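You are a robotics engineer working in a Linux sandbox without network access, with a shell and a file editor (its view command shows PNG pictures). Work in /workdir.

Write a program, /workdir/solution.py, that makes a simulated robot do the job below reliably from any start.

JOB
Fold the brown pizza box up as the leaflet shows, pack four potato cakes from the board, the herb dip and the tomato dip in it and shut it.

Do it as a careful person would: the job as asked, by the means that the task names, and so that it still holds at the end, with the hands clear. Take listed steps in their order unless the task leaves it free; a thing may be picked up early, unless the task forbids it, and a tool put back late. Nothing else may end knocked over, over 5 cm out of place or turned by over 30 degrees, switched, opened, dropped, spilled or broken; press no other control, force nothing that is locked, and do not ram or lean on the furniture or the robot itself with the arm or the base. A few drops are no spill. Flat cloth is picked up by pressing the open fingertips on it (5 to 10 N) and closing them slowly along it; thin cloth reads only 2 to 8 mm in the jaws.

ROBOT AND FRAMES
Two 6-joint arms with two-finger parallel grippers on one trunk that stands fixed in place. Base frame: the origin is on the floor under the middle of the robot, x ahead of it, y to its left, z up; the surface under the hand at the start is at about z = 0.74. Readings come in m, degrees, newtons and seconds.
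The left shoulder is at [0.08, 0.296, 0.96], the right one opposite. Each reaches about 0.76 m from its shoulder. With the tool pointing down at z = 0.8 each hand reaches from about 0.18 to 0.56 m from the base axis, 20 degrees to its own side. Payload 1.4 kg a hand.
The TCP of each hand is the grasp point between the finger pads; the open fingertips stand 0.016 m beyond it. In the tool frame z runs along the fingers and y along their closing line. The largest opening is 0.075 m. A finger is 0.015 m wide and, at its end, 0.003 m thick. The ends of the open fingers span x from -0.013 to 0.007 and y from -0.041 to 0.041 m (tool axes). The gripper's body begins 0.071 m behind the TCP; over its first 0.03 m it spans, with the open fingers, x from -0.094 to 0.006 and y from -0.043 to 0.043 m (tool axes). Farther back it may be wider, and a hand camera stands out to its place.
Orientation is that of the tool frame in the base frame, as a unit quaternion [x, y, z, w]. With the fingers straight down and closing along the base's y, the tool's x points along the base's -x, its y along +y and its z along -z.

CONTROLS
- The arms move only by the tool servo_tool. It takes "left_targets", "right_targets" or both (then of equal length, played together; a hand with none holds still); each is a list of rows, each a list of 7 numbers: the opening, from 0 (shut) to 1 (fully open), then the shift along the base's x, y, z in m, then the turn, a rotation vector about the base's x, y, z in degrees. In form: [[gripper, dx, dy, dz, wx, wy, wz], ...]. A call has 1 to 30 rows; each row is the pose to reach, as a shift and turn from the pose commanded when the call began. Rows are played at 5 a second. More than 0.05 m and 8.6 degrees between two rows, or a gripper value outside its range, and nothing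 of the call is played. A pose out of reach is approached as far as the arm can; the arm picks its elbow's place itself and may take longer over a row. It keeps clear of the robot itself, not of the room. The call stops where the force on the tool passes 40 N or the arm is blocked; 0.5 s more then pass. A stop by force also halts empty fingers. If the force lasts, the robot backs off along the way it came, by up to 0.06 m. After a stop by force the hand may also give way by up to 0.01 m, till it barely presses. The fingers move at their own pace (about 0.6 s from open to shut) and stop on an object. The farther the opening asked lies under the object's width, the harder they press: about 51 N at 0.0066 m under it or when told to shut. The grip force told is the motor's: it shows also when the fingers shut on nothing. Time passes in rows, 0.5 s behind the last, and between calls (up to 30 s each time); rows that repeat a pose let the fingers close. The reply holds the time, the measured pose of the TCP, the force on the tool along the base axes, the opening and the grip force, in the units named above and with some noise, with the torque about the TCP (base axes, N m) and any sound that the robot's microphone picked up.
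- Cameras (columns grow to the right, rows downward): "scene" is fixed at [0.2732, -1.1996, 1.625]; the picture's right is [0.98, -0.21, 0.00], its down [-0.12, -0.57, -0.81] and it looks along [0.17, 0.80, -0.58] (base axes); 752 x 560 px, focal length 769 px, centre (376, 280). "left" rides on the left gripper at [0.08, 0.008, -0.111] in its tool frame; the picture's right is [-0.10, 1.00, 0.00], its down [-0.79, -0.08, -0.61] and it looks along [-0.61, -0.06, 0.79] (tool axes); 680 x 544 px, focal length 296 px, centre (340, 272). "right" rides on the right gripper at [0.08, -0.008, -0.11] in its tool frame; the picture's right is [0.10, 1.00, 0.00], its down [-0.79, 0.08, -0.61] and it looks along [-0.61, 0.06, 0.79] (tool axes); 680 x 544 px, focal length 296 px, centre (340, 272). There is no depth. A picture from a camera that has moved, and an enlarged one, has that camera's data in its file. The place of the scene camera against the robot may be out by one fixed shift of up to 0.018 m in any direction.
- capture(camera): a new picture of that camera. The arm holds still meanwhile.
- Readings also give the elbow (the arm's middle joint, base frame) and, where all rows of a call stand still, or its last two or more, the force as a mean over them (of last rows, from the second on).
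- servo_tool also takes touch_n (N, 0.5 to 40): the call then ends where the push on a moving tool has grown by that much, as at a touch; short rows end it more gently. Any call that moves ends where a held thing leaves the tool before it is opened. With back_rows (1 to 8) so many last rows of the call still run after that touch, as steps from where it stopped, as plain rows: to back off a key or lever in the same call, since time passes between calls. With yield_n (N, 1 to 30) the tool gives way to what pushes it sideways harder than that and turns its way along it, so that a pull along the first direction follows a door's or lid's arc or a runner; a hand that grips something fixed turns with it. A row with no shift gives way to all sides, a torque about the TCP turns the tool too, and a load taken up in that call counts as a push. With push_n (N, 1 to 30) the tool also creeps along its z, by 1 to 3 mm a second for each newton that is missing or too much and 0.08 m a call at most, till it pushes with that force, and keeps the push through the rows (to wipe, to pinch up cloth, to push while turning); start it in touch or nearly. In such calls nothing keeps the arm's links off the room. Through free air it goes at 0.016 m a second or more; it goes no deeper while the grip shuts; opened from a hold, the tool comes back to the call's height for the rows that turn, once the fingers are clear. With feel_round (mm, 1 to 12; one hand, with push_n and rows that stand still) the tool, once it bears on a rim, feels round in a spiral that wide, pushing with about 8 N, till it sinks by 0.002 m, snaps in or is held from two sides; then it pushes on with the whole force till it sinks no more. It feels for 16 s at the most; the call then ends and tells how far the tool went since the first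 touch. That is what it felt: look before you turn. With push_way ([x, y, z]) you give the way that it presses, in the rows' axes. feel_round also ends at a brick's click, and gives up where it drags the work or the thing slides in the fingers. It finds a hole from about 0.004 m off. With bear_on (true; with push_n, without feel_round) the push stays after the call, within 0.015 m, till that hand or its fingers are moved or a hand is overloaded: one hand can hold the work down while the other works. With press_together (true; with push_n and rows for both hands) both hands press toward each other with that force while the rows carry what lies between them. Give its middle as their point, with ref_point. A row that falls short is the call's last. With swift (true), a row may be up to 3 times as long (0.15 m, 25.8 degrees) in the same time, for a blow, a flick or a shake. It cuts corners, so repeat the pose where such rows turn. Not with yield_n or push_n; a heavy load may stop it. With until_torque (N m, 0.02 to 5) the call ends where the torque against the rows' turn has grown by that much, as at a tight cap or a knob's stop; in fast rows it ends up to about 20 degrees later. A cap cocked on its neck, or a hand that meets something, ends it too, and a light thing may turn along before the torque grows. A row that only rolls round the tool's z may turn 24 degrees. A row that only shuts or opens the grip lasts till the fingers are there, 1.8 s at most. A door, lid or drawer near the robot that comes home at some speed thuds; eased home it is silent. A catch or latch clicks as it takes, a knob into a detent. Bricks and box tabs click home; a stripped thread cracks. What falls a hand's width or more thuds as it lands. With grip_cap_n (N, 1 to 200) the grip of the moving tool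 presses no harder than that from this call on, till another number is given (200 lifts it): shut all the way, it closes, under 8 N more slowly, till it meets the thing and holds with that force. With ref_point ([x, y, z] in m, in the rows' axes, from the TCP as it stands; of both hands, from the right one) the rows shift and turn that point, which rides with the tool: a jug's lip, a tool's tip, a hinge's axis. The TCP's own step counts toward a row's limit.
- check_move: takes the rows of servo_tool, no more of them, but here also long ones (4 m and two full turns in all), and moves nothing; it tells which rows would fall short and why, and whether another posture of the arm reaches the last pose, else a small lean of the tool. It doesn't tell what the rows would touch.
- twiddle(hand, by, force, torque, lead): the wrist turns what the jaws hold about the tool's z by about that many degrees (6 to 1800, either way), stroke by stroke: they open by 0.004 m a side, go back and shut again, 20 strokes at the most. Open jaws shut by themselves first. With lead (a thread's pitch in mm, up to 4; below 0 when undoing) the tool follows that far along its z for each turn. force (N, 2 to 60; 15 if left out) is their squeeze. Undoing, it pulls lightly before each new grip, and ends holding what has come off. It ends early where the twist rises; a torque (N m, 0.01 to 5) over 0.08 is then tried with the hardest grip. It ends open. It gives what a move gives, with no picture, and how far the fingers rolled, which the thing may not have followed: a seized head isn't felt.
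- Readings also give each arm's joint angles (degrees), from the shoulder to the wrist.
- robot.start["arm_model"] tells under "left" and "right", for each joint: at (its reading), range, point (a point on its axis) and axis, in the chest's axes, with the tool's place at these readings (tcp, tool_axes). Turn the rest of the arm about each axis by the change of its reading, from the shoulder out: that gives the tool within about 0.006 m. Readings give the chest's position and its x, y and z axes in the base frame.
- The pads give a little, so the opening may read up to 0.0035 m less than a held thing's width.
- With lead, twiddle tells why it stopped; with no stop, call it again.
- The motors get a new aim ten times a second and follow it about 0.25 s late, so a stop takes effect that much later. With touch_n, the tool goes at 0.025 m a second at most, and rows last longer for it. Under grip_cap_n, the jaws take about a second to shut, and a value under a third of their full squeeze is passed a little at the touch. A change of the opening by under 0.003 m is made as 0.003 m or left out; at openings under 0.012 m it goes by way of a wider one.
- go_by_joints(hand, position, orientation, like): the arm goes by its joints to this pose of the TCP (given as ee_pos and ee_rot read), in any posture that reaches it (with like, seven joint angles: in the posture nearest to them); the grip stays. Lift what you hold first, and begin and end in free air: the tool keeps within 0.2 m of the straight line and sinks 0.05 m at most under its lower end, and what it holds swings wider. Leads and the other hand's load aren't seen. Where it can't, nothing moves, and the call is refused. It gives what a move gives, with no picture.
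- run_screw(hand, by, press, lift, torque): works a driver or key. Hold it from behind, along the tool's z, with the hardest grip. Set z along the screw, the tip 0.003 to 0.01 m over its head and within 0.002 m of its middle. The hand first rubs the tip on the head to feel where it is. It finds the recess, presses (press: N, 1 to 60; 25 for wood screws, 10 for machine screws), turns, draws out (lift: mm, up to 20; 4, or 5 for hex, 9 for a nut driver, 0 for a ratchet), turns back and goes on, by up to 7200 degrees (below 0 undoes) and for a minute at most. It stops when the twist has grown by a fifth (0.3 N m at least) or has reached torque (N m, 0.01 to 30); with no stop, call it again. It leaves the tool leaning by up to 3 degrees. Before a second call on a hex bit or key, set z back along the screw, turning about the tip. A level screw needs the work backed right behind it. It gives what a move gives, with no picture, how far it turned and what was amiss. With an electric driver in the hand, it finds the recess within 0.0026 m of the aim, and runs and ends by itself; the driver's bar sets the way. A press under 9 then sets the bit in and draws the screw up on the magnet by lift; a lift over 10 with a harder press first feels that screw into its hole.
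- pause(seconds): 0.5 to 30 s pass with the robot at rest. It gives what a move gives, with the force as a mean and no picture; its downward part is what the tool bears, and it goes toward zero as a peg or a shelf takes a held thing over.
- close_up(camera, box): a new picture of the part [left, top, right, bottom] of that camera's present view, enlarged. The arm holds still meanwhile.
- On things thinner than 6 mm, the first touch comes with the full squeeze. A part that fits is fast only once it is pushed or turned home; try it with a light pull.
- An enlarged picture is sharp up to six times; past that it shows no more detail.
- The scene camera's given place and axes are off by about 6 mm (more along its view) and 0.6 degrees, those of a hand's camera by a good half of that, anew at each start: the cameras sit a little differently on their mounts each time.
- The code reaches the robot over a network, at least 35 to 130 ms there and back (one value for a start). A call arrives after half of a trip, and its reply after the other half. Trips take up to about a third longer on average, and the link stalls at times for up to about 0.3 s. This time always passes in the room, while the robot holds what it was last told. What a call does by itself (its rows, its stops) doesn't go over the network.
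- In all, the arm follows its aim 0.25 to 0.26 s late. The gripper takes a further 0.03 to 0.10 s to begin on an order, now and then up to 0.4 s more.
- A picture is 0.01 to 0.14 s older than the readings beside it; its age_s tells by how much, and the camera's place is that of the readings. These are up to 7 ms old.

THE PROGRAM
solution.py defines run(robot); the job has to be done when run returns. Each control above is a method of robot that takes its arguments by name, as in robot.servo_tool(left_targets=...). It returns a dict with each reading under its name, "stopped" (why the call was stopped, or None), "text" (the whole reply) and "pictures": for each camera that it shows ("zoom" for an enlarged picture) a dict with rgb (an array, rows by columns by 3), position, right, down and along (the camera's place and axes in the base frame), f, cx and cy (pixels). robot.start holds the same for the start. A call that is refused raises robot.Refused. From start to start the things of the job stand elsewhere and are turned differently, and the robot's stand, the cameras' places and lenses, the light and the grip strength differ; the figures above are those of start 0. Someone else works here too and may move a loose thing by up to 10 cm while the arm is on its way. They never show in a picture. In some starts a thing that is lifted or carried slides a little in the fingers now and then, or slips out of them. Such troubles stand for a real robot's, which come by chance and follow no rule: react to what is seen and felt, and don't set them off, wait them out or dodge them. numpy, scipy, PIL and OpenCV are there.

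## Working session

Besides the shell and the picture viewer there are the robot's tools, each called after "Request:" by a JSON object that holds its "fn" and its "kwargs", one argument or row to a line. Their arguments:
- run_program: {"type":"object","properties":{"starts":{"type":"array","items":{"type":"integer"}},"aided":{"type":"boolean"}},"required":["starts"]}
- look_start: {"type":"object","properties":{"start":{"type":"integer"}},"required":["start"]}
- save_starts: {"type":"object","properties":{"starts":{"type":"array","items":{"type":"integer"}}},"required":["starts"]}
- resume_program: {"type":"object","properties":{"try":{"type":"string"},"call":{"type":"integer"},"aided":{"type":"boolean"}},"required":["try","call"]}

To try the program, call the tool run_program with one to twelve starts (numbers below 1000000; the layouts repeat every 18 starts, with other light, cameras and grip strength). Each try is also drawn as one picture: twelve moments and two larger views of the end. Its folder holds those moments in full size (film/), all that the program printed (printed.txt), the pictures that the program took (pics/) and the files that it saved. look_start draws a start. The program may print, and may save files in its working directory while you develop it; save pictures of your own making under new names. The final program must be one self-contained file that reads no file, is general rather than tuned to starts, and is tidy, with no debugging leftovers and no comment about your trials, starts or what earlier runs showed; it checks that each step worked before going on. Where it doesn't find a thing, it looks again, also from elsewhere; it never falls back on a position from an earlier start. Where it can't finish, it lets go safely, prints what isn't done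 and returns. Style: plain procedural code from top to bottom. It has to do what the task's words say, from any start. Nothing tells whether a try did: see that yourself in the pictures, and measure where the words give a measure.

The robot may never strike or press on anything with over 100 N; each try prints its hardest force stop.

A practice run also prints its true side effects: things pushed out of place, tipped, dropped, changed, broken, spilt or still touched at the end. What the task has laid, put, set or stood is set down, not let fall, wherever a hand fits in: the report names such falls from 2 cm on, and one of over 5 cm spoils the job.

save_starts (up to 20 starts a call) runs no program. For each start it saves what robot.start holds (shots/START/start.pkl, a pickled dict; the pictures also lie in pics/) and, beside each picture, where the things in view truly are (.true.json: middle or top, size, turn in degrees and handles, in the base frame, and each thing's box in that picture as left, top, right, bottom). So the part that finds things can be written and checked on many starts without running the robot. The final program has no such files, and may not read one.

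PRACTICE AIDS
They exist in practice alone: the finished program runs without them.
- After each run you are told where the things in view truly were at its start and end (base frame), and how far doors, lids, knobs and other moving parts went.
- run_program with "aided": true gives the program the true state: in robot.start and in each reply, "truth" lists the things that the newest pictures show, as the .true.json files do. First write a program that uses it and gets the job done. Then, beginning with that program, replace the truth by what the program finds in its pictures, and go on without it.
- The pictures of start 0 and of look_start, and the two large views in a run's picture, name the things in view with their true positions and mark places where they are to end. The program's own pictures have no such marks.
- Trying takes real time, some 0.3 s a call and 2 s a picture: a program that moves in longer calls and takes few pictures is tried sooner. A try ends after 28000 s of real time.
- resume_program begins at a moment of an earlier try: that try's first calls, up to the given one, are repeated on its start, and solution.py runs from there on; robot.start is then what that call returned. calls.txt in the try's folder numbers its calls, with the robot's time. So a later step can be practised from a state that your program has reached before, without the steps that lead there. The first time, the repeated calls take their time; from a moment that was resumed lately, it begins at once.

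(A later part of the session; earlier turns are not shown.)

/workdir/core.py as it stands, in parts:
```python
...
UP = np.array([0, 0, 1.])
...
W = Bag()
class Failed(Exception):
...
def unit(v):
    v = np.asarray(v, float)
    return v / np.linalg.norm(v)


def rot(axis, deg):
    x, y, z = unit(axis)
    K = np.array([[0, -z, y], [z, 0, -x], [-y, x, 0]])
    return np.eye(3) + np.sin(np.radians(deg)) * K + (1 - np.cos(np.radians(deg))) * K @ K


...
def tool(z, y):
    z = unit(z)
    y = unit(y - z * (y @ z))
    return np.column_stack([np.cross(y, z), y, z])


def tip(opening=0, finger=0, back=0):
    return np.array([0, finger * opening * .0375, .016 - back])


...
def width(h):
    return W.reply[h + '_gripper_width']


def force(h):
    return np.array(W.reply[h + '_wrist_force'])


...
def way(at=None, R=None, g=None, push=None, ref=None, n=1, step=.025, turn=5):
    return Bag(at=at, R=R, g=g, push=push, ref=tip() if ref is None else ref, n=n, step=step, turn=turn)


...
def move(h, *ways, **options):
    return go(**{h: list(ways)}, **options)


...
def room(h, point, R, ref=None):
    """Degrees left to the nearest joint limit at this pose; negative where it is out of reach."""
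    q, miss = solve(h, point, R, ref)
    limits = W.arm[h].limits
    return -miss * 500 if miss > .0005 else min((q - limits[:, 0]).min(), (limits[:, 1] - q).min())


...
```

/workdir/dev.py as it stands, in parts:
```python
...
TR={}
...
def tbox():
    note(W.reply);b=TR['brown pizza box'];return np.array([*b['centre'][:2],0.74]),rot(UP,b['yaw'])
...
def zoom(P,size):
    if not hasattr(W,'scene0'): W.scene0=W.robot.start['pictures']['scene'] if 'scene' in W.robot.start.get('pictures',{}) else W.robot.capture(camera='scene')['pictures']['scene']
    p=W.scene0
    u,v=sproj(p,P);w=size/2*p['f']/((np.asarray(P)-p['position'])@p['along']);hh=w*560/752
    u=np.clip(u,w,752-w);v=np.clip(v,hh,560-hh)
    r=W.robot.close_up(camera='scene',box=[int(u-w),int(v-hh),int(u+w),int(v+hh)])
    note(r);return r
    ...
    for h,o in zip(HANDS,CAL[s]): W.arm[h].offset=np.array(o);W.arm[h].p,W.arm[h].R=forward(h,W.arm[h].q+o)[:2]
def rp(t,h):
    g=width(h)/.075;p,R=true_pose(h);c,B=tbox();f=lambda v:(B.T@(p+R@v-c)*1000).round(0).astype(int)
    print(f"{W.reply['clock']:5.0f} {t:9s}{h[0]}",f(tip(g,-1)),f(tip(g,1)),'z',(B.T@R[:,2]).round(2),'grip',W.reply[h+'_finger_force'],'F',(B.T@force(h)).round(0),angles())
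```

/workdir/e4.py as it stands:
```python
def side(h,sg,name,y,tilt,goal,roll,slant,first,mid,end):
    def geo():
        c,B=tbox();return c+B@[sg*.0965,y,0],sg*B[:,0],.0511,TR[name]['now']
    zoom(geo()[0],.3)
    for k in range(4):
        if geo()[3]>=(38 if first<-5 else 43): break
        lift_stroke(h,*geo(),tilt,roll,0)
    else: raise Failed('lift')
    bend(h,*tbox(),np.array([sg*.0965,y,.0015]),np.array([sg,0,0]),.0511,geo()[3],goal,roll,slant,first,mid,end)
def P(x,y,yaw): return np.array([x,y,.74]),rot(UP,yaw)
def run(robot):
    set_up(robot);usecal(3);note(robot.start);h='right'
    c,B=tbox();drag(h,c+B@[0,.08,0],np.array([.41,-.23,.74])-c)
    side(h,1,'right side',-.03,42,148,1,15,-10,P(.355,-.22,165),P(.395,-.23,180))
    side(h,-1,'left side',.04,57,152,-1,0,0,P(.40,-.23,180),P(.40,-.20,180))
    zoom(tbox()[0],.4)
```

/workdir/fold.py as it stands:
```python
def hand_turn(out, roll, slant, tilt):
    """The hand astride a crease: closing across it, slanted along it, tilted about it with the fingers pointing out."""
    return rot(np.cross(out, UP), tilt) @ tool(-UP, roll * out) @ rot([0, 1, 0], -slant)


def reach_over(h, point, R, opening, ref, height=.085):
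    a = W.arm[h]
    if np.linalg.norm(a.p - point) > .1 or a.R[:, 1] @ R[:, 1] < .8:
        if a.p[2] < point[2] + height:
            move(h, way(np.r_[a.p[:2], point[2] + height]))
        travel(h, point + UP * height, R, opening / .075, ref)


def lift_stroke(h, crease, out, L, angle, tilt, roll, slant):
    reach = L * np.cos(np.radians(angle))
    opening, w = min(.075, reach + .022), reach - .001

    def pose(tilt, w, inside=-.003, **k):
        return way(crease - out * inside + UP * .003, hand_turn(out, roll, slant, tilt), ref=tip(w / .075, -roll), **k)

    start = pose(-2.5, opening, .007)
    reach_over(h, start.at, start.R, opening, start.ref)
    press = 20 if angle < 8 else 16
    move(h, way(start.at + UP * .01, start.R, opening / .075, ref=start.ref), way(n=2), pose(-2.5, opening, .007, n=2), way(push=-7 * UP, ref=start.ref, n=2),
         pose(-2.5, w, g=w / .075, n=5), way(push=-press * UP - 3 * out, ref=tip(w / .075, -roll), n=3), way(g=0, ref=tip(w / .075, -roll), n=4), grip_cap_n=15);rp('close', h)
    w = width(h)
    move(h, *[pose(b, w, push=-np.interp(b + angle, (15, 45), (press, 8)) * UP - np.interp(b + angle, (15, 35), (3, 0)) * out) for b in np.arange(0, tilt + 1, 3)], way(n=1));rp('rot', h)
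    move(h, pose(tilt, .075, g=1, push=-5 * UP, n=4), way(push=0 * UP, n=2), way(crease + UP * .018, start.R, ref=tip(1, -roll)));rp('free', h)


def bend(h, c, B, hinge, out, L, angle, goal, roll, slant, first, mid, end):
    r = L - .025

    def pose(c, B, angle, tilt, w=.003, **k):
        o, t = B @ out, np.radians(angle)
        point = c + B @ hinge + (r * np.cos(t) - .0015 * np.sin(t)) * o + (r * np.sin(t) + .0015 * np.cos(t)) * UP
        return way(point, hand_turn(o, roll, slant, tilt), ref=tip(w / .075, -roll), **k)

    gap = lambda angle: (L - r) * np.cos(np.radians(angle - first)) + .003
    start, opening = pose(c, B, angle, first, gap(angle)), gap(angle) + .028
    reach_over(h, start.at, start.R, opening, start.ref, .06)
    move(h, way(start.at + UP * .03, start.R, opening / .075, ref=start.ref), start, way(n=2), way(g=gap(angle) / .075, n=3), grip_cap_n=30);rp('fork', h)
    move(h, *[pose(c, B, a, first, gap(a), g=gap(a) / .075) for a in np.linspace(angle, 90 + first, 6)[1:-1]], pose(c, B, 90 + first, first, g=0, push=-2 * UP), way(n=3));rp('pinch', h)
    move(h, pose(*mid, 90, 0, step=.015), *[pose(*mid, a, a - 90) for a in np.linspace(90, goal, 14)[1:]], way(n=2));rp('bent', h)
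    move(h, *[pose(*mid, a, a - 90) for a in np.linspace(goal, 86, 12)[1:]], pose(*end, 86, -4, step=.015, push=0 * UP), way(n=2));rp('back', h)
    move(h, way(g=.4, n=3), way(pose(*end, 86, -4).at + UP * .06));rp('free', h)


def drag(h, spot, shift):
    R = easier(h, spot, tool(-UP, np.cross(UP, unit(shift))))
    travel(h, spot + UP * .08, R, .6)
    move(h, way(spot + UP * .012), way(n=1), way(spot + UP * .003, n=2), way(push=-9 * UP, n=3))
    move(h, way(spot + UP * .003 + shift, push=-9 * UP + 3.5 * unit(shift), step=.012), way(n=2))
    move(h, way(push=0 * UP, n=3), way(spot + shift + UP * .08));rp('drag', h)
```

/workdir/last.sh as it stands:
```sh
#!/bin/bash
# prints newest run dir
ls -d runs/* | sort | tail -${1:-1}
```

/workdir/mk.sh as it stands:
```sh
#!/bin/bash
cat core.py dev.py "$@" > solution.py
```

Request:
{"fn": "run_program", "kwargs": {
  "starts": [3],
  "aided": true
}}

```text
start 3: the program crashed; ended at 146 s after 66 calls; force stops 0; side effects: none; picture: runs/025_start3/film.png
truly, at the start (base frame, m): brown pizza box middle [0.457, -0.194, 0.741], turned 170.0 degrees; potato cake middle [0.482, 0.121, 0.758], turned -156.0 degrees; brown pizza box inside top [0.457, -0.195, 0.743], turned 170.0 degrees; potato cake middle [0.421, 0.182, 0.758], turned 134.0 degrees; potato cake middle [0.485, 0.241, 0.758], turned -86.0 degrees; potato cake middle [0.546, 0.181, 0.758], turned -16.0 degrees; herb dip middle [0.55, 0.305, 0.761], turned -46.0 degrees; tomato dip middle [0.609, 0.243, 0.761], turned -46.0 degrees; brown pizza box right front ear middle [0.359, -0.047, 0.741], turned to -0.0 degrees (shut 90.0, open 0.0); brown pizza box right side middle [0.337, -0.173, 0.741], turned to 0.0 degrees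 (shut 90.0, open 0.0); brown pizza box front wall middle [0.479, -0.068, 0.741], turned to -0.0 degrees (shut 90.0, open 0.0); brown pizza box wall top middle [0.484, -0.04, 0.741], turned to -0.0 degrees (shut 90.0, open 0.0); board middle [0.516, 0.213, 0.744], turned -46.0 degrees; brown pizza box inner wall middle [0.489, -0.012, 0.741], turned to 0.0 degrees (shut 90.0, open 0.0); brown pizza box right back ear middle [0.315, -0.298, 0.741], turned to 0.0 degrees (shut 90.0, open 0.0); brown pizza box back wall middle [0.436, -0.319, 0.741], turned to -0.0 degrees (shut 90.0, open 0.0)
truly, at the end (base frame, m): brown pizza box middle [0.379, -0.23, 0.741], turned 172.0 degrees; potato cake middle [0.482, 0.121, 0.758], turned -156.0 degrees; brown pizza box inside top [0.379, -0.232, 0.743], turned 172.0 degrees; potato cake middle [0.421, 0.182, 0.758], turned 134.0 degrees; potato cake middle [0.485, 0.241, 0.758], turned -86.0 degrees; potato cake middle [0.546, 0.181, 0.758], turned -16.0 degrees; herb dip middle [0.55, 0.305, 0.761], turned -46.0 degrees; tomato dip middle [0.609, 0.243, 0.761], turned -46.0 degrees; brown pizza box left side middle [0.492, -0.246, 0.76], turned to 46.4 degrees (shut 90.0, open 0.0); brown pizza box left back ear middle [0.475, -0.371, 0.76], turned to 0.1 degrees (shut 90.0, open 0.0); brown pizza box back wall middle [0.362, -0.356, 0.741], turned to 0.0 degrees (shut 90.0, open 0.0); brown pizza box left front ear middle [0.51, -0.119, 0.76], turned to 0.1 degrees (shut 90.0, open 0.0); brown pizza box left lid wing middle [0.455, -0.496, 0.742], turned to 0.1 degrees (shut 90.0, open 0.0); brown pizza box front wall middle [0.397, -0.104, 0.742], turned to 0.6 degrees (shut 90.0, open 0.0); brown pizza box wall top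 middle [0.401, -0.075, 0.742], turned to -0.1 degrees (shut 90.0, open 0.0); brown pizza box right side middle [0.277, -0.216, 0.766], turned to 75.6 degrees (shut 90.0, open 0.0)
truly, parts that move: brown pizza box right front ear turns from 90 (shut) to 0 (open) degrees: -0 at the start, -10 to 0.3 on the way, -1.2 at the end; brown pizza box right side turns from 90 (shut) to 0 (open) degrees: 0 at the start, 0 to 141.7 on the way, 75.6 at the end; brown pizza box front wall turns from 90 (shut) to 0 (open) degrees: -0 at the start, -0 to 0.6 on the way, 0.6 at the end; brown pizza box wall top turns from 90 (shut) to 0 (open) degrees: -0 at the start, -0.1 to -0 on the way, -0.1 at the end; brown pizza box inner wall turns from 90 (shut) to 0 (open) degrees: 0 at the start, 0 to 0 on the way, 0 at the end; brown pizza box right back ear turns from 90 (shut) to 0 (open) degrees: 0 at the start, -10.1 to 0.1 on the way, -1.1 at the end; brown pizza box back wall turns from 90 (shut) to 0 (open) degrees: -0 at the start, -0.1 to 0.1 on the way, 0 at the end; brown pizza box left back ear turns from 90 (shut) to 0 (open) degrees: 0 at the start, 0 to 0.2 on the way, 0.1 at the end
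360, -208, 741] 165 t0 rbe=-10 rfe=-10 rs=142
   71 back     r [ 79 -26  27] [ 81 -25  27] z [ 0.04 -0.28 -0.96] grip 27.8 F [ 7. -3.  6.] [352, -227, 778] 175 t27 rbe=-1 rfe=-1 rs=119
   73 free     r [ 70 -27  92] [100 -22  89] z [-0.05 -0.31 -0.95] grip 0.0 F [ 1. -1. -2.] [387, -230, 742] 171 t0 rbe=-1 rfe=-1 rs=77
   86 close    r [-147   40   -5] [-92  40  -2] z [ 0.05 -0.   -1.  ] grip 11.1 F [-5. -2. 21.] [388, -231, 741] 171 t0 ls=1 rs=76
   90 rot      r [-103   41    6] [-100   41    3] z [-0.79 -0.01 -0.61] grip 0.0 F [-3.  1.  7.] [384, -230, 741] 171 t0 ls=8 rbe=-1 rs=76
   95 free     r [-186   38   18] [-111   38   18] z [-0.01 -0.01 -1.  ] grip 0.0 F [5. 1. 1.] [384, -230, 741] 171 t0 ls=8 rs=76
  104 close    r [-148   38   -3] [-94  38  -1] z [ 0.05 -0.01 -1.  ] grip 14.4 F [-6.  0. 17.] [386, -230, 741] 171 t0 ls=10 rs=76
  109 rot      r [-102   40    4] [-101   40    3] z [-0.79 -0.01 -0.61] grip 0.0 F [-1.  1.  6.] [380, -230, 741] 171 t0 ls=12 rbe=-1 rs=76
  113 free     r [-186   38   18] [-111   38   18] z [-0.01 -0.01 -1.  ] grip 0.1 F [6. 2. 1.] [380, -230, 741] 171 t0 ls=12 rs=76
  122 close    r [-147   39   -3] [-93  38  -1] z [ 0.05 -0.01 -1.  ] grip 14.2 F [-4. -0. 16.] [383, -230, 741] 171 t0 ls=13 rs=76
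  127 rot      r [-125   42   41] [-99  41   3] z [-0.83  0.01 -0.56] grip 13.9 F [ 2.  0. 13.] [376, -229, 741] 172 t0 ls=65 rbe=-1 rs=76
  131 free     r [-185   39   18] [-110   39   17] z [-0.   -0.01 -1.  ] grip 0.2 F [6. 1. 0.] [377, -229, 741] 171 t0 ls=30 rs=76
  136 close    r [-139   38   -3] [-99  37  -1] z [ 0.05 -0.01 -1.  ] grip 9.6 F [-3.  1. 16.] [376, -229, 741] 171 t0 ls=35 rs=76
  142 rot      r [-112   41   31] [-96  41   6] z [-0.84  0.01 -0.54] grip 9.6 F [ 2. -0. 12.] [378, -230, 741] 172 t0 ls=104 rbe=-1 rs=76
  146 free     r [-180   40   17] [-105   39   17] z [-0.01 -0.   -1.  ] grip 0.1 F [6. 1. 0.] [379, -230, 741] 172 t0 ls=46 rs=76
Traceback (most recent call last):
  File "solution.py", line 334, in run
    side(h,-1,'left side',.04,57,152,-1,0,0,P(.40,-.23,180),P(.40,-.20,180))
    ~~~~^^^^^^^^^^^^^^^^^^^^^^^^^^^^^^^^^^^^^^^^^^^^^^^^^^^^^^^^^^^^^^^^^^^^
  File "solution.py", line 327, in side
    else: raise Failed('lift')
          ^^^^^^^^^^^^^^^^^^^^
<run_path>.Failed: lift
```

```bash
cd /workdir; grep -v '^ *File\|^    [a-z~]' runs/025_start3/printed.txt | cut -c1-150 | head -15
```

```text
    9 drag     r [-10 108  81] [22 77 81] z [-0.02  0.   -1.  ] grip 0.0 F [-1.  0. -2.] [421, -219, 741] 171 t0 
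   21 close    r [ 96 -27   0] [145 -27  -3] z [-0.06  0.01 -1.  ] grip 13.4 F [ 4.  1. 22.] [418, -218, 742] 171 t0 
   25 rot      r [ 96 -27   4] [130 -27  34] z [ 0.66  0.02 -0.75] grip 13.0 F [ 5.  3. 10.] [418, -218, 741] 171 t0 rs=45
   29 free     r [ 97 -28  17] [172 -29  16] z [-0.01  0.01 -1.  ] grip 0.1 F [-3. -1. -1.] [415, -218, 742] 172 t0 rs=18
   33 close    r [ 94 -25   0] [141 -25  -2] z [-0.05  0.01 -1.  ] grip 10.8 F [ 5.  0. 17.] [411, -216, 741] 172 t0 rs=18
   37 rot      r [ 94 -25   3] [127 -25  33] z [ 0.66  0.02 -0.75] grip 10.8 F [5. 1. 9.] [411, -216, 741] 172 t0 rs=64
   41 free     r [ 96 -28  17] [171 -29  16] z [-0.01  0.01 -1.  ] grip 0.1 F [-2. -2. -1.] [408, -216, 741] 173 t0 rs=28
   45 close    r [ 95 -27   0] [137 -27  -2] z [-0.05  0.01 -1.  ] grip 12.7 F [ 4. -1. 18.] [404, -215, 741] 173 t0 rs=28
   49 rot      r [ 94 -27   8] [119 -27  31] z [ 0.66  0.02 -0.75] grip 7.9 F [ 4.  2. 10.] [404, -215, 741] 173 t0 rs=80
   53 free     r [ 96 -27  17] [171 -28  16] z [-0.01  0.01 -1.  ] grip 0.1 F [-3. -3. -2.] [401, -214, 742] 174 t0 rs=38
   57 fork     r [114 -26  15] [135 -26  12] z [-0.16 -0.26 -0.95] grip 8.9 F [2. 1. 4.] [397, -212, 741] 174 t0 rs=32
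   60 pinch    r [101 -28  33] [103 -28  33] z [-0.2  -0.28 -0.94] grip 32.9 F [4. 2. 8.] [412, -208, 741] 173 t0 rs=76
   64 bent     r [ 67 -27  23] [ 69 -27  25] z [ 0.8  -0.29 -0.52] grip 30.5 F [ 3. -1.  8.] [360, -208, 741] 165 t0 rbe=-10 rfe=-10 rs=142
   71 back     r [ 79 -26  27] [ 81 -25  27] z [ 0.04 -0.28 -0.96] grip 27.8 F [ 7. -3.  6.] [352, -227, 778] 175 t27 rbe=-1 rfe=-1 rs=119
   73 free     r [ 70 -27  92] [100 -22  89] z [-0.05 -0.31 -0.95] grip 0.0 F [ 1. -1. -2.] [387, -230, 742] 171 t0 rbe=-1 rfe=-1 rs=77
```

```bash
cd /workdir; python3 - <<'E'
s=open('fold.py').read()
a=s.index('def lift_stroke'); b=s.index('def bend')
s=s[:a]+'''def lift_stroke(h, crease, out, L, angle, tilt, roll, slant):
    flat = angle < 8
    slope = np.cos(np.radians(angle))
    reach, wanted, press = L * slope, .004 if flat else .001, 20 if flat else 14

    def pose(tilt, w, along, shift=0, **k):
        t = np.radians(angle + max(tilt, 0))
        point = crease + out * (along * np.cos(t) + shift) + UP * (.003 + along * np.sin(t))
        return way(point, hand_turn(out, roll, slant, tilt), ref=tip(w / .075, -roll), **k)

    radial = unit((crease - W.arm[h].points[0]) * [1, 1, 0])
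    opening, shift = min(.075, reach + .016), .004 * radial @ out
    for attempt in range(3):
        start = pose(-2.5, opening, wanted, shift)
        reach_over(h, start.at, start.R, opening, start.ref)
        move(h, way(start.at + UP * .01, start.R, opening / .075, ref=start.ref), way(n=2), pose(-2.5, opening, wanted, shift, n=2),
             pose(-2.5, opening, wanted, shift, push=-press * UP, n=4), pose(-2.5, reach - wanted, wanted, shift, g=0, push=-press * UP - 2 * out, n=2), way(n=4), grip_cap_n=15);rp('close', h)
        w = width(h)
        along = (reach - w) / slope + (0 if flat else .001)
        if not flat or .001 < along < .009:
            break
        move(h, pose(-2.5, opening, wanted, shift, g=opening / .075, push=-8 * UP, n=3), way(push=0 * UP, n=2), way(start.at + UP * .012, ref=start.ref))
        shift += np.clip(wanted - along, -.008, .008)
    else:
        raise Failed('no hold on the edge')
    along = np.clip(along, 0, .008)
    shift += wanted - along
    ways = [pose(b, w, along, shift, push=-np.interp(b + angle, (18, 40), (press, 11)) * UP - np.interp(b + angle, (15, 35), (2, 0)) * out) for b in np.arange(0, tilt + 1, 3)]
    move(h, *ways[:8]);rp('rot', h)
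    move(h, *ways[8:], way(n=1), grip_cap_n=11);rp('rot', h)
    move(h, pose(tilt, .075, along, shift, g=1, push=-4 * UP, n=4), way(crease + UP * .012, push=0 * UP, ref=tip(1, -roll), n=2), way(crease + UP * .02, start.R, ref=tip(1, -roll)));rp('free', h)


'''+s[b:]
s=s.replace('''    def pose(c, B, angle, tilt, w=.003, **k):
        o, t = B @ out, np.radians(angle)
        point = c + B @ hinge +''','''    def pose(c, B, angle, tilt, w=.003, lift=0, **k):
        o, t = B @ out, np.radians(angle)
        point = c + B @ hinge + lift * UP +''')
a=s.index("    move(h, *[pose(c, B, a, first, gap(a)"); b=s.index('def drag')
s=s[:a]+'''    move(h, *[pose(c, B, a, first, gap(a), g=gap(a) / .075) for a in np.linspace(angle, 90 + first, 6)[1:-1]], pose(c, B, 90 + first, first, g=0), way(n=3));rp('pinch', h)
    move(h, pose(*mid, 90, 0, lift=.003, step=.015), *[pose(*mid, a, a - 90, lift=.003) for a in np.linspace(90, goal, 14)[1:]], way(n=2));rp('bent', h)
    move(h, *[pose(*mid, a, a - 90, lift=.006) for a in np.linspace(goal, 86, 12)[1:]], pose(*end, 86, -4, lift=.006, step=.015), pose(*end, 86, -4, n=2));rp('back', h)
    move(h, way(g=.4, n=3), way(pose(*end, 86, -4).at + UP * .06));rp('free', h)


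def fold_ear(h, c, B, side, end, wall, goal):
    t = np.radians(wall)
    up = B @ [side * np.cos(t), 0, np.sin(t)]
    hinge = c + B @ [side * .0965, end * .0985, .0015] + up * .028
    axis = up * side * end

    def pose(turn, roll, **k):
        Q = rot(axis, turn)
        return way(hinge + Q @ B @ [0, end * .04, 0], Q @ tool(-up, roll * B[:, 0]), **k)

    roll = max((1, -1), key=lambda r: min(room(h, pose(a, r).at, pose(a, r).R) for a in (0, goal / 2, goal)))
    start = pose(0, roll)
    print('room', [round(room(h, pose(a, roll).at, pose(a, roll).R)) for a in (0, goal / 2, goal)])
    reach_over(h, start.at, start.R, .035, start.ref, .06)
    move(h, way(start.at + up * .04, start.R, .45), start, way(n=2), way(g=0, n=6), grip_cap_n=30);rp('pinch', h)
    move(h, *[pose(a, roll, push=-np.interp(a, (50, 110), (1, 6)) * UP, turn=8) for a in np.linspace(0, goal, 23)[1:]], way(n=2));rp('bent', h)
    move(h, *[pose(a, roll, push=0 * UP, turn=8) for a in np.linspace(goal, 95, 10)[1:]], way(g=.3, n=3), way(pose(95, roll).at + up * .05));rp('free', h)


'''+s[b:]
open('fold.py','w').write(s)
s=open('e4.py').read()
s=s.replace("P(.355,-.22,165)","P(.37,-.22,165)").replace("57,152,","57,156,").replace("P(.40,-.23,180),P(.40,-.20,180)","P(.41,-.23,180),P(.40,-.20,180)").replace("[.41,-.23,.74]","[.40,-.23,.74]")
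s=s.replace("    zoom(tbox()[0],.4)\n","""    for sg,name in((-1,'left side'),(1,'right side')):
        for end in(-1,1):
            zoom(tbox()[0],.35)
            fold_ear(h,*tbox(),sg,end,TR[name]['now'],155)
    zoom(tbox()[0],.4)
""")
open('e4.py','w').write(s)
E
./mk.sh fold.py e4.py
```

```text
(no output)
```

Request:
{"fn": "run_program", "kwargs": {
  "starts": [3],
  "aided": true
}}

```text
start 3: the program crashed; ended at 60 s after 43 calls; force stops 0; side effects: none; picture: runs/026_start3/film.png
truly, at the start (base frame, m): brown pizza box middle [0.457, -0.194, 0.741], turned 170.0 degrees; potato cake middle [0.482, 0.121, 0.758], turned -156.0 degrees; brown pizza box inside top [0.457, -0.195, 0.743], turned 170.0 degrees; potato cake middle [0.421, 0.182, 0.758], turned 134.0 degrees; potato cake middle [0.485, 0.241, 0.758], turned -86.0 degrees; potato cake middle [0.546, 0.181, 0.758], turned -16.0 degrees; herb dip middle [0.55, 0.305, 0.761], turned -46.0 degrees; tomato dip middle [0.609, 0.243, 0.761], turned -46.0 degrees; brown pizza box right front ear middle [0.359, -0.047, 0.741], turned to -0.0 degrees (shut 90.0, open 0.0); brown pizza box right side middle [0.337, -0.173, 0.741], turned to 0.0 degrees (shut 90.0, open 0.0); brown pizza box front wall middle [0.479, -0.068, 0.741], turned to -0.0 degrees (shut 90.0, open 0.0); brown pizza box wall top middle [0.484, -0.04, 0.741], turned to -0.0 degrees (shut 90.0, open 0.0); board middle [0.516, 0.213, 0.744], turned -46.0 degrees; brown pizza box inner wall middle [0.489, -0.012, 0.741], turned to 0.0 degrees (shut 90.0, open 0.0); brown pizza box right back ear middle [0.315, -0.298, 0.741], turned to 0.0 degrees (shut 90.0, open 0.0); brown pizza box back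 wall middle [0.436, -0.319, 0.741], turned to -0.0 degrees (shut 90.0, open 0.0)
truly, at the end (base frame, m): brown pizza box middle [0.407, -0.215, 0.741], turned 172.0 degrees; potato cake middle [0.482, 0.121, 0.758], turned -156.0 degrees; brown pizza box inside top [0.406, -0.217, 0.743], turned 172.0 degrees; potato cake middle [0.421, 0.182, 0.758], turned 134.0 degrees; potato cake middle [0.485, 0.241, 0.758], turned -86.0 degrees; potato cake middle [0.546, 0.181, 0.758], turned -16.0 degrees; herb dip middle [0.55, 0.305, 0.761], turned -46.0 degrees; tomato dip middle [0.609, 0.243, 0.761], turned -46.0 degrees; brown pizza box right side middle [0.288, -0.198, 0.753], turned to 25.6 degrees (shut 90.0, open 0.0); brown pizza box right front ear middle [0.307, -0.072, 0.753], turned to 0.8 degrees (shut 90.0, open 0.0); brown pizza box right back ear middle [0.27, -0.324, 0.753], turned to 0.3 degrees (shut 90.0, open 0.0); brown pizza box front wall middle [0.425, -0.089, 0.742], turned to 0.1 degrees (shut 90.0, open 0.0); brown pizza box wall top middle [0.429, -0.061, 0.742], turned to -0.0 degrees (shut 90.0, open 0.0); brown pizza box back wall middle [0.389, -0.341, 0.742], turned to 0.1 degrees (shut 90.0, open 0.0); brown pizza box inner wall middle [0.433, -0.033, 0.742], turned to -0.0 degrees (shut 90.0, open 0.0); brown pizza box left side middle [0.528, -0.233, 0.742], turned to 0.2 degrees (shut 90.0, open 0.0)
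truly, parts that move: brown pizza box right front ear turns from 90 (shut) to 0 (open) degrees: -0 at the start, -0 to 0.8 on the way, 0.8 at the end; brown pizza box right side turns from 90 (shut) to 0 (open) degrees: 0 at the start, 0 to 56.7 on the way, 25.6 at the end; brown pizza box front wall turns from 90 (shut) to 0 (open) degrees: -0 at the start, -0 to 0.2 on the way, 0.1 at the end; brown pizza box wall top turns from 90 (shut) to 0 (open) degrees: -0 at the start, -0 to -0 on the way, -0 at the end; brown pizza box inner wall turns from 90 (shut) to 0 (open) degrees: 0 at the start, 0 to 0 on the way, -0 at the end; brown pizza box right back ear turns from 90 (shut) to 0 (open) degrees: 0 at the start, 0 to 0.3 on the way, 0.3 at the end; brown pizza box back wall turns from 90 (shut) to 0 (open) degrees: -0 at the start, -0 to 0.2 on the way, 0.1 at the end; brown pizza box left back ear turns from 90 (shut) to 0 (open) degrees: 0 at the start, 0 to 0.2 on the way, 0.2 at the end
220, 742] 171 t0 
   19 rot      r [102 -29   1] [119 -29   8] z [ 0.35  0.   -0.94] grip 0.2 F [ 0.  1. 16.] [407, -220, 741] 171 t0 rfe=1
   21 rot      r [101 -28   3] [101 -28   3] z [ 0.64 -0.   -0.77] grip 39.3 F [6. 3. 6.] [408, -218, 741] 171 t0 rfe=1
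   24 free     r [103 -24  19] [178 -23  18] z [-0.01  0.01 -1.  ] grip 0.2 F [-2. -1. -1.] [409, -218, 741] 171 t0 rfe=1
   28 close    r [101 -24   0] [145 -25  -3] z [-0.05  0.03 -1.  ] grip 15.3 F [ 5.  0. 19.] [408, -218, 742] 171 t0 rfe=1
   30 rot      r [ 99 -25   2] [140 -25  18] z [ 0.36  0.03 -0.93] grip 14.0 F [ 7.  2. 18.] [408, -218, 741] 171 t0 rfe=1 rs=24
   33 rot      r [ 97 -25   5] [129 -25  35] z [ 0.68  0.03 -0.74] grip 14.4 F [ 7.  3. 12.] [408, -218, 741] 171 t0 rfe=1 rs=46
   36 free     r [102 -26  20] [177 -25  19] z [-0.01  0.01 -1.  ] grip 0.0 F [-3. -2. -2.] [408, -217, 741] 171 t0 rfe=1 rs=18
   40 close    r [ 98 -28   1] [142 -29  -1] z [-0.04  0.01 -1.  ] grip 15.4 F [ 6.  1. 15.] [407, -216, 742] 172 t0 rfe=1 rs=11
   42 rot      r [ 97 -29   3] [138 -29  20] z [ 0.37  0.01 -0.93] grip 14.0 F [ 5.  2. 11.] [407, -216, 741] 172 t0 rfe=1 rs=35
   44 rot      r [ 95 -29   4] [127 -29  34] z [ 0.68  0.   -0.73] grip 12.8 F [ 8.  4. 11.] [407, -216, 741] 172 t0 rfe=1 rs=56
   48 free     r [102 -28  19] [177 -28  19] z [-0.01  0.01 -1.  ] grip 0.1 F [-2. -1. -2.] [407, -216, 742] 172 t0 rfe=1 rs=24
   52 close    r [ 98 -28   1] [143 -28  -1] z [-0.04  0.01 -1.  ] grip 14.8 F [ 5. -1. 16.] [406, -215, 743] 172 t1 rfe=1 rs=12
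   54 rot      r [ 97 -28   4] [138 -28  20] z [ 0.37  0.01 -0.93] grip 12.9 F [ 5.  0. 10.] [406, -215, 741] 172 t0 rfe=1 rs=36
   56 rot      r [ 95 -28   5] [127 -28  34] z [ 0.68  0.01 -0.73] grip 11.7 F [ 6.  4. 11.] [406, -215, 741] 172 t0 rfe=1 rs=57
   60 free     r [101 -29  20] [176 -28  18] z [-0.02  0.01 -1.  ] grip 0.0 F [-3. -3. -2.] [407, -215, 741] 172 t0 rfe=1 rs=26
Traceback (most recent call last):
  File "solution.py", line 368, in run
    side(h,1,'right side',-.03,42,148,1,15,-10,P(.37,-.22,165),P(.395,-.23,180))
    ~~~~^^^^^^^^^^^^^^^^^^^^^^^^^^^^^^^^^^^^^^^^^^^^^^^^^^^^^^^^^^^^^^^^^^^^^^^^
  File "solution.py", line 362, in side
    else: raise Failed('lift')
          ^^^^^^^^^^^^^^^^^^^^
<run_path>.Failed: lift
```

```bash
cd /workdir; cat > pr.sh <<'E'
#!/bin/bash
# pr.sh [from] [to]
grep -v '^ *File\|^    [a-z~^]' $(./last.sh)/printed.txt | cut -c1-170 | sed -n "${1:-1},${2:-200}p"
E
chmod +x pr.sh; ./pr.sh 1 26
```

```text
    9 drag     r [-11 107  81] [19 73 81] z [-0.02 -0.   -1.  ] grip 0.0 F [-1. -0. -2.] [409, -221, 741] 171 t0 
   16 close    r [102 -27   0] [145 -27  -2] z [-0.05  0.02 -1.  ] grip 6.6 F [ 5. -1. 21.] [408, -220, 742] 171 t0 
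   19 rot      r [102 -29   1] [119 -29   8] z [ 0.35  0.   -0.94] grip 0.2 F [ 0.  1. 16.] [407, -220, 741] 171 t0 rfe=1
   21 rot      r [101 -28   3] [101 -28   3] z [ 0.64 -0.   -0.77] grip 39.3 F [6. 3. 6.] [408, -218, 741] 171 t0 rfe=1
   24 free     r [103 -24  19] [178 -23  18] z [-0.01  0.01 -1.  ] grip 0.2 F [-2. -1. -1.] [409, -218, 741] 171 t0 rfe=1
   28 close    r [101 -24   0] [145 -25  -3] z [-0.05  0.03 -1.  ] grip 15.3 F [ 5.  0. 19.] [408, -218, 742] 171 t0 rfe=1
   30 rot      r [ 99 -25   2] [140 -25  18] z [ 0.36  0.03 -0.93] grip 14.0 F [ 7.  2. 18.] [408, -218, 741] 171 t0 rfe=1 rs=24
   33 rot      r [ 97 -25   5] [129 -25  35] z [ 0.68  0.03 -0.74] grip 14.4 F [ 7.  3. 12.] [408, -218, 741] 171 t0 rfe=1 rs=46
   36 free     r [102 -26  20] [177 -25  19] z [-0.01  0.01 -1.  ] grip 0.0 F [-3. -2. -2.] [408, -217, 741] 171 t0 rfe=1 rs=18
   40 close    r [ 98 -28   1] [142 -29  -1] z [-0.04  0.01 -1.  ] grip 15.4 F [ 6.  1. 15.] [407, -216, 742] 172 t0 rfe=1 rs=11
   42 rot      r [ 97 -29   3] [138 -29  20] z [ 0.37  0.01 -0.93] grip 14.0 F [ 5.  2. 11.] [407, -216, 741] 172 t0 rfe=1 rs=35
   44 rot      r [ 95 -29   4] [127 -29  34] z [ 0.68  0.   -0.73] grip 12.8 F [ 8.  4. 11.] [407, -216, 741] 172 t0 rfe=1 rs=56
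   48 free     r [102 -28  19] [177 -28  19] z [-0.01  0.01 -1.  ] grip 0.1 F [-2. -1. -2.] [407, -216, 742] 172 t0 rfe=1 rs=24
   52 close    r [ 98 -28   1] [143 -28  -1] z [-0.04  0.01 -1.  ] grip 14.8 F [ 5. -1. 16.] [406, -215, 743] 172 t1 rfe=1 rs=12
   54 rot      r [ 97 -28   4] [138 -28  20] z [ 0.37  0.01 -0.93] grip 12.9 F [ 5.  0. 10.] [406, -215, 741] 172 t0 rfe=1 rs=36
   56 rot      r [ 95 -28   5] [127 -28  34] z [ 0.68  0.01 -0.73] grip 11.7 F [ 6.  4. 11.] [406, -215, 741] 172 t0 rfe=1 rs=57
   60 free     r [101 -29  20] [176 -28  18] z [-0.02  0.01 -1.  ] grip 0.0 F [-3. -3. -2.] [407, -215, 741] 172 t0 rfe=1 rs=26
Traceback (most recent call last):
<run_path>.Failed: lift
```

```bash
cd /workdir; python3 - <<'E'
s=open('fold.py').read()
s=s.replace("L * slope, .004 if flat else .001, 20 if flat else 14","L * slope, .0025 if flat else -.003, 20 if flat else 16")
s=s.replace(".004 * radial @ out",".005 * radial @ out")
s=s.replace("t = np.radians(angle + max(tilt, 0))","t = np.radians(angle + max(tilt, 0)) * (along > 0)")
s=s.replace("along = (reach - w) / slope + (0 if flat else .001)","along = reach - w if flat else 0")
s=s.replace("if not flat or .001 < along < .009","if not flat or -.0005 < along < .0055")
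s=s.replace("""    along = np.clip(along, 0, .008)
    shift += wanted - along
""","""    shift += wanted - along if flat else 0
""")
s=s.replace("np.interp(b + angle, (18, 40), (press, 11))","np.interp(b + angle / 2, (24, 50), (press, 11))")
s=s.replace("""    move(h, *ways[:8]);rp('rot', h)
    move(h, *ways[8:], way(n=1), grip_cap_n=11);rp('rot', h)""","""    move(h, *ways, way(n=1));rp('rot', h)""")
s=s.replace("way(n=4), grip_cap_n=15)","way(n=4), grip_cap_n=14)")
open('fold.py','w').write(s)
s=open('dev.py').read()
s=s.replace("""'z',(B.T@R[:,2]).round(2),'grip',W.reply[h+'_finger_force'],""","""'z',(B.T@R[:,2]*100).round(0).astype(int),f"w{width(h)*1000:.0f} g{W.reply[h+'_finger_force']:.0f}",""").replace("(B.T@force(h)).round(0),","(B.T@force(h)).round(0).astype(int),")
s=s.replace("""print(f"{W.reply['clock']:5.0f} {t:9s}{h[0]}",""","""print(f"{W.reply['clock']:.0f} {t} {h[0]}",""")
s=s.replace("def rp(t,h):","def sq(a): return ','.join(map(str,a))\ndef rp(t,h):").replace("f=lambda v:(B.T@(p+R@v-c)*1000).round(0).astype(int)","f=lambda v:sq((B.T@(p+R@v-c)*1000).round(0).astype(int))")
s=s.replace("'z',(B.T@R[:,2]*100).round(0).astype(int)","'z',sq((B.T@R[:,2]*100).round(0).astype(int))").replace("(B.T@force(h)).round(0).astype(int),","sq((B.T@force(h)).round(0).astype(int)),")
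s=s.replace("""f"{[round(x*1000) for x in b['centre']]} {b['yaw']%360:.0f} t{b['tilt']:.0f} \"""","""f"@{sq(round(x*1000) for x in b['centre'])} {b['yaw']%360:.0f} t{b['tilt']:.0f} \"""").replace(">0.6)",">1.6)")
open('dev.py','w').write(s)
open('mk.sh','w').write('''#!/bin/bash
cat core.py dev.py "$@" > solution.py
cat >> solution.py <<'Z'
_run=run
def run(robot):
    try: _run(robot)
    except Failed as e: print('FAILED',e)
    print('\\\\n'*3)
Z
''')
E
./mk.sh fold.py e4.py; tail -3 solution.py
```

```text
    try: _run(robot)
    except Failed as e: print('FAILED',e)
    print('\\n'*3)
```

Request:
{"fn": "run_program", "kwargs": {
  "starts": [3],
  "aided": true
}}

```text
start 3: the program ran to its end; ended at 62 s after 39 calls; force stops 0; side effects: none; picture: runs/027_start3/film.png
truly, at the start (base frame, m): brown pizza box middle [0.457, -0.194, 0.741], turned 170.0 degrees; potato cake middle [0.482, 0.121, 0.758], turned -156.0 degrees; brown pizza box inside top [0.457, -0.195, 0.743], turned 170.0 degrees; potato cake middle [0.421, 0.182, 0.758], turned 134.0 degrees; potato cake middle [0.485, 0.241, 0.758], turned -86.0 degrees; potato cake middle [0.546, 0.181, 0.758], turned -16.0 degrees; herb dip middle [0.55, 0.305, 0.761], turned -46.0 degrees; tomato dip middle [0.609, 0.243, 0.761], turned -46.0 degrees; brown pizza box right front ear middle [0.359, -0.047, 0.741], turned to -0.0 degrees (shut 90.0, open 0.0); brown pizza box right side middle [0.337, -0.173, 0.741], turned to 0.0 degrees (shut 90.0, open 0.0); brown pizza box front wall middle [0.479, -0.068, 0.741], turned to -0.0 degrees (shut 90.0, open 0.0); brown pizza box wall top middle [0.484, -0.04, 0.741], turned to -0.0 degrees (shut 90.0, open 0.0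); board middle [0.516, 0.213, 0.744], turned -46.0 degrees; brown pizza box inner wall middle [0.489, -0.012, 0.741], turned to 0.0 degrees (shut 90.0, open 0.0); brown pizza box right back ear middle [0.315, -0.298, 0.741], turned to 0.0 degrees (shut 90.0, open 0.0); brown pizza box back wall middle [0.436, -0.319, 0.741], turned to -0.0 degrees (shut 90.0, open 0.0)
truly, at the end (base frame, m): brown pizza box middle [0.409, -0.215, 0.741], turned 173.0 degrees; potato cake middle [0.482, 0.121, 0.758], turned -156.0 degrees; brown pizza box inside top [0.408, -0.216, 0.743], turned 173.0 degrees; potato cake middle [0.421, 0.182, 0.758], turned 134.0 degrees; potato cake middle [0.485, 0.241, 0.758], turned -86.0 degrees; potato cake middle [0.546, 0.181, 0.758], turned -16.0 degrees; herb dip middle [0.55, 0.305, 0.761], turned -46.0 degrees; tomato dip middle [0.609, 0.243, 0.761], turned -46.0 degrees; brown pizza box right side middle [0.301, -0.201, 0.764], turned to 61.0 degrees (shut 90.0, open 0.0); brown pizza box right front ear middle [0.317, -0.075, 0.764], turned to 0.1 degrees (shut 90.0, open 0.0); brown pizza box right back ear middle [0.285, -0.327, 0.764], turned to 0.3 degrees (shut 90.0, open 0.0); brown pizza box front wall middle [0.425, -0.088, 0.742], turned to 0.1 degrees (shut 90.0, open 0.0); brown pizza box wall top middle [0.428, -0.06, 0.742], turned to -0.0 degrees (shut 90.0, open 0.0); brown pizza box back wall middle [0.393, -0.341, 0.741], turned to -0.0 degrees (shut 90.0, open 0.0); brown pizza box inner wall middle [0.432, -0.032, 0.742], turned to -0.0 degrees (shut 90.0, open 0.0); brown pizza box left side middle [0.53, -0.23, 0.742], turned to 0.4 degrees (shut 90.0, open 0.0)
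truly, parts that move: brown pizza box right front ear turns from 90 (shut) to 0 (open) degrees: -0 at the start, -0 to 0.1 on the way, 0.1 at the end; brown pizza box right side turns from 90 (shut) to 0 (open) degrees: 0 at the start, 0 to 119.2 on the way, 61 at the end; brown pizza box front wall turns from 90 (shut) to 0 (open) degrees: -0 at the start, -0 to 0.2 on the way, 0.1 at the end; brown pizza box wall top turns from 90 (shut) to 0 (open) degrees: -0 at the start, -0 to -0 on the way, -0 at the end; brown pizza box inner wall turns from 90 (shut) to 0 (open) degrees: 0 at the start, 0 to 0 on the way, -0 at the end; brown pizza box right back ear turns from 90 (shut) to 0 (open) degrees: 0 at the start, 0 to 0.3 on the way, 0.3 at the end; brown pizza box back wall turns from 90 (shut) to 0 (open) degrees: -0 at the start, -0 to 0.1 on the way, -0 at the end; brown pizza box left back ear turns from 90 (shut) to 0 (open) degrees: 0 at the start, 0 to 0.1 on the way, 0.1 at the end
9 drag r -7,108,81 23,74,81 z -2,0,-100 w45 g0 F -1,0,-2 @413,-220,741 171 t0 
16 close r 101,-27,0 145,-27,-2 z -5,2,-100 w44 g13 F 5,-1,22 @413,-219,742 171 t0 
21 close r 96,-26,0 144,-26,-2 z -5,2,-100 w48 g12 F 8,1,21 @416,-221,742 171 t0 
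25 rot r 95,-26,2 130,-26,34 z 67,2,-74 w47 g9 F 5,2,13 @417,-221,741 171 t0 rs=45
29 free r 106,-26,18 181,-25,18 z -1,1,-100 w75 g0 F -2,-3,-2 @416,-220,741 171 t0 rs=17
32 close r 93,-26,0 142,-26,-3 z -5,2,-100 w49 g10 F 6,1,18 @416,-220,741 171 t0 rs=17
36 rot r 94,-26,3 127,-26,33 z 67,2,-74 w45 g11 F 6,4,12 @416,-220,741 171 t0 rs=63
40 free r 98,-28,20 172,-28,17 z -3,0,-100 w75 g0 F -3,-2,-2 @415,-219,741 171 t0 rs=29
44 close r 93,-26,0 137,-26,-2 z -4,2,-100 w43 g12 F 7,0,18 @414,-219,741 171 t0 rs=29
48 rot r 93,-26,3 122,-26,29 z 67,2,-74 w40 g8 F 6,3,12 @414,-219,741 171 t0 rs=76
51 free r 103,-25,19 178,-25,18 z -1,1,-100 w75 g0 F -3,-2,-2 @414,-218,741 171 t0 rs=36
55 close r 93,-28,0 128,-28,-2 z -6,1,-100 w34 g3 F 5,0,17 @413,-218,741 171 t0 rs=45
59 rot r 92,-29,2 96,-29,5 z 60,1,-80 w5 g17 F 7,2,12 @421,-216,741 171 t0 rs=119
62 free r 93,-30,20 167,-33,17 z -3,0,-100 w74 g0 F -4,-3,-3 @409,-215,741 173 t0 rs=61
FAILED lift
\n\n\n
```

```bash
cd /workdir; ./pr.sh 1 22
```

```text
9 drag r -7,108,81 23,74,81 z -2,0,-100 w45 g0 F -1,0,-2 @413,-220,741 171 t0 
16 close r 101,-27,0 145,-27,-2 z -5,2,-100 w44 g13 F 5,-1,22 @413,-219,742 171 t0 
21 close r 96,-26,0 144,-26,-2 z -5,2,-100 w48 g12 F 8,1,21 @416,-221,742 171 t0 
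25 rot r 95,-26,2 130,-26,34 z 67,2,-74 w47 g9 F 5,2,13 @417,-221,741 171 t0 rs=45
29 free r 106,-26,18 181,-25,18 z -1,1,-100 w75 g0 F -2,-3,-2 @416,-220,741 171 t0 rs=17
32 close r 93,-26,0 142,-26,-3 z -5,2,-100 w49 g10 F 6,1,18 @416,-220,741 171 t0 rs=17
36 rot r 94,-26,3 127,-26,33 z 67,2,-74 w45 g11 F 6,4,12 @416,-220,741 171 t0 rs=63
40 free r 98,-28,20 172,-28,17 z -3,0,-100 w75 g0 F -3,-2,-2 @415,-219,741 171 t0 rs=29
44 close r 93,-26,0 137,-26,-2 z -4,2,-100 w43 g12 F 7,0,18 @414,-219,741 171 t0 rs=29
48 rot r 93,-26,3 122,-26,29 z 67,2,-74 w40 g8 F 6,3,12 @414,-219,741 171 t0 rs=76
51 free r 103,-25,19 178,-25,18 z -1,1,-100 w75 g0 F -3,-2,-2 @414,-218,741 171 t0 rs=36
55 close r 93,-28,0 128,-28,-2 z -6,1,-100 w34 g3 F 5,0,17 @413,-218,741 171 t0 rs=45
59 rot r 92,-29,2 96,-29,5 z 60,1,-80 w5 g17 F 7,2,12 @421,-216,741 171 t0 rs=119
62 free r 93,-30,20 167,-33,17 z -3,0,-100 w74 g0 F -4,-3,-3 @409,-215,741 173 t0 rs=61
FAILED lift
\n\n\n
```

```bash
cd /workdir; sed -i 's/for k in range(4)/for k in range(7)/; s/(38 if first<-5 else 43)/43/; s/1,15,-10,/1,15,-5,/' e4.py; sed -i "/print('\\\\\\\\n'\*3)/d" mk.sh; ./mk.sh fold.py e4.py; tail -2 solution.py
```

```text
    try: _run(robot)
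    except Failed as e: print('FAILED',e)
```

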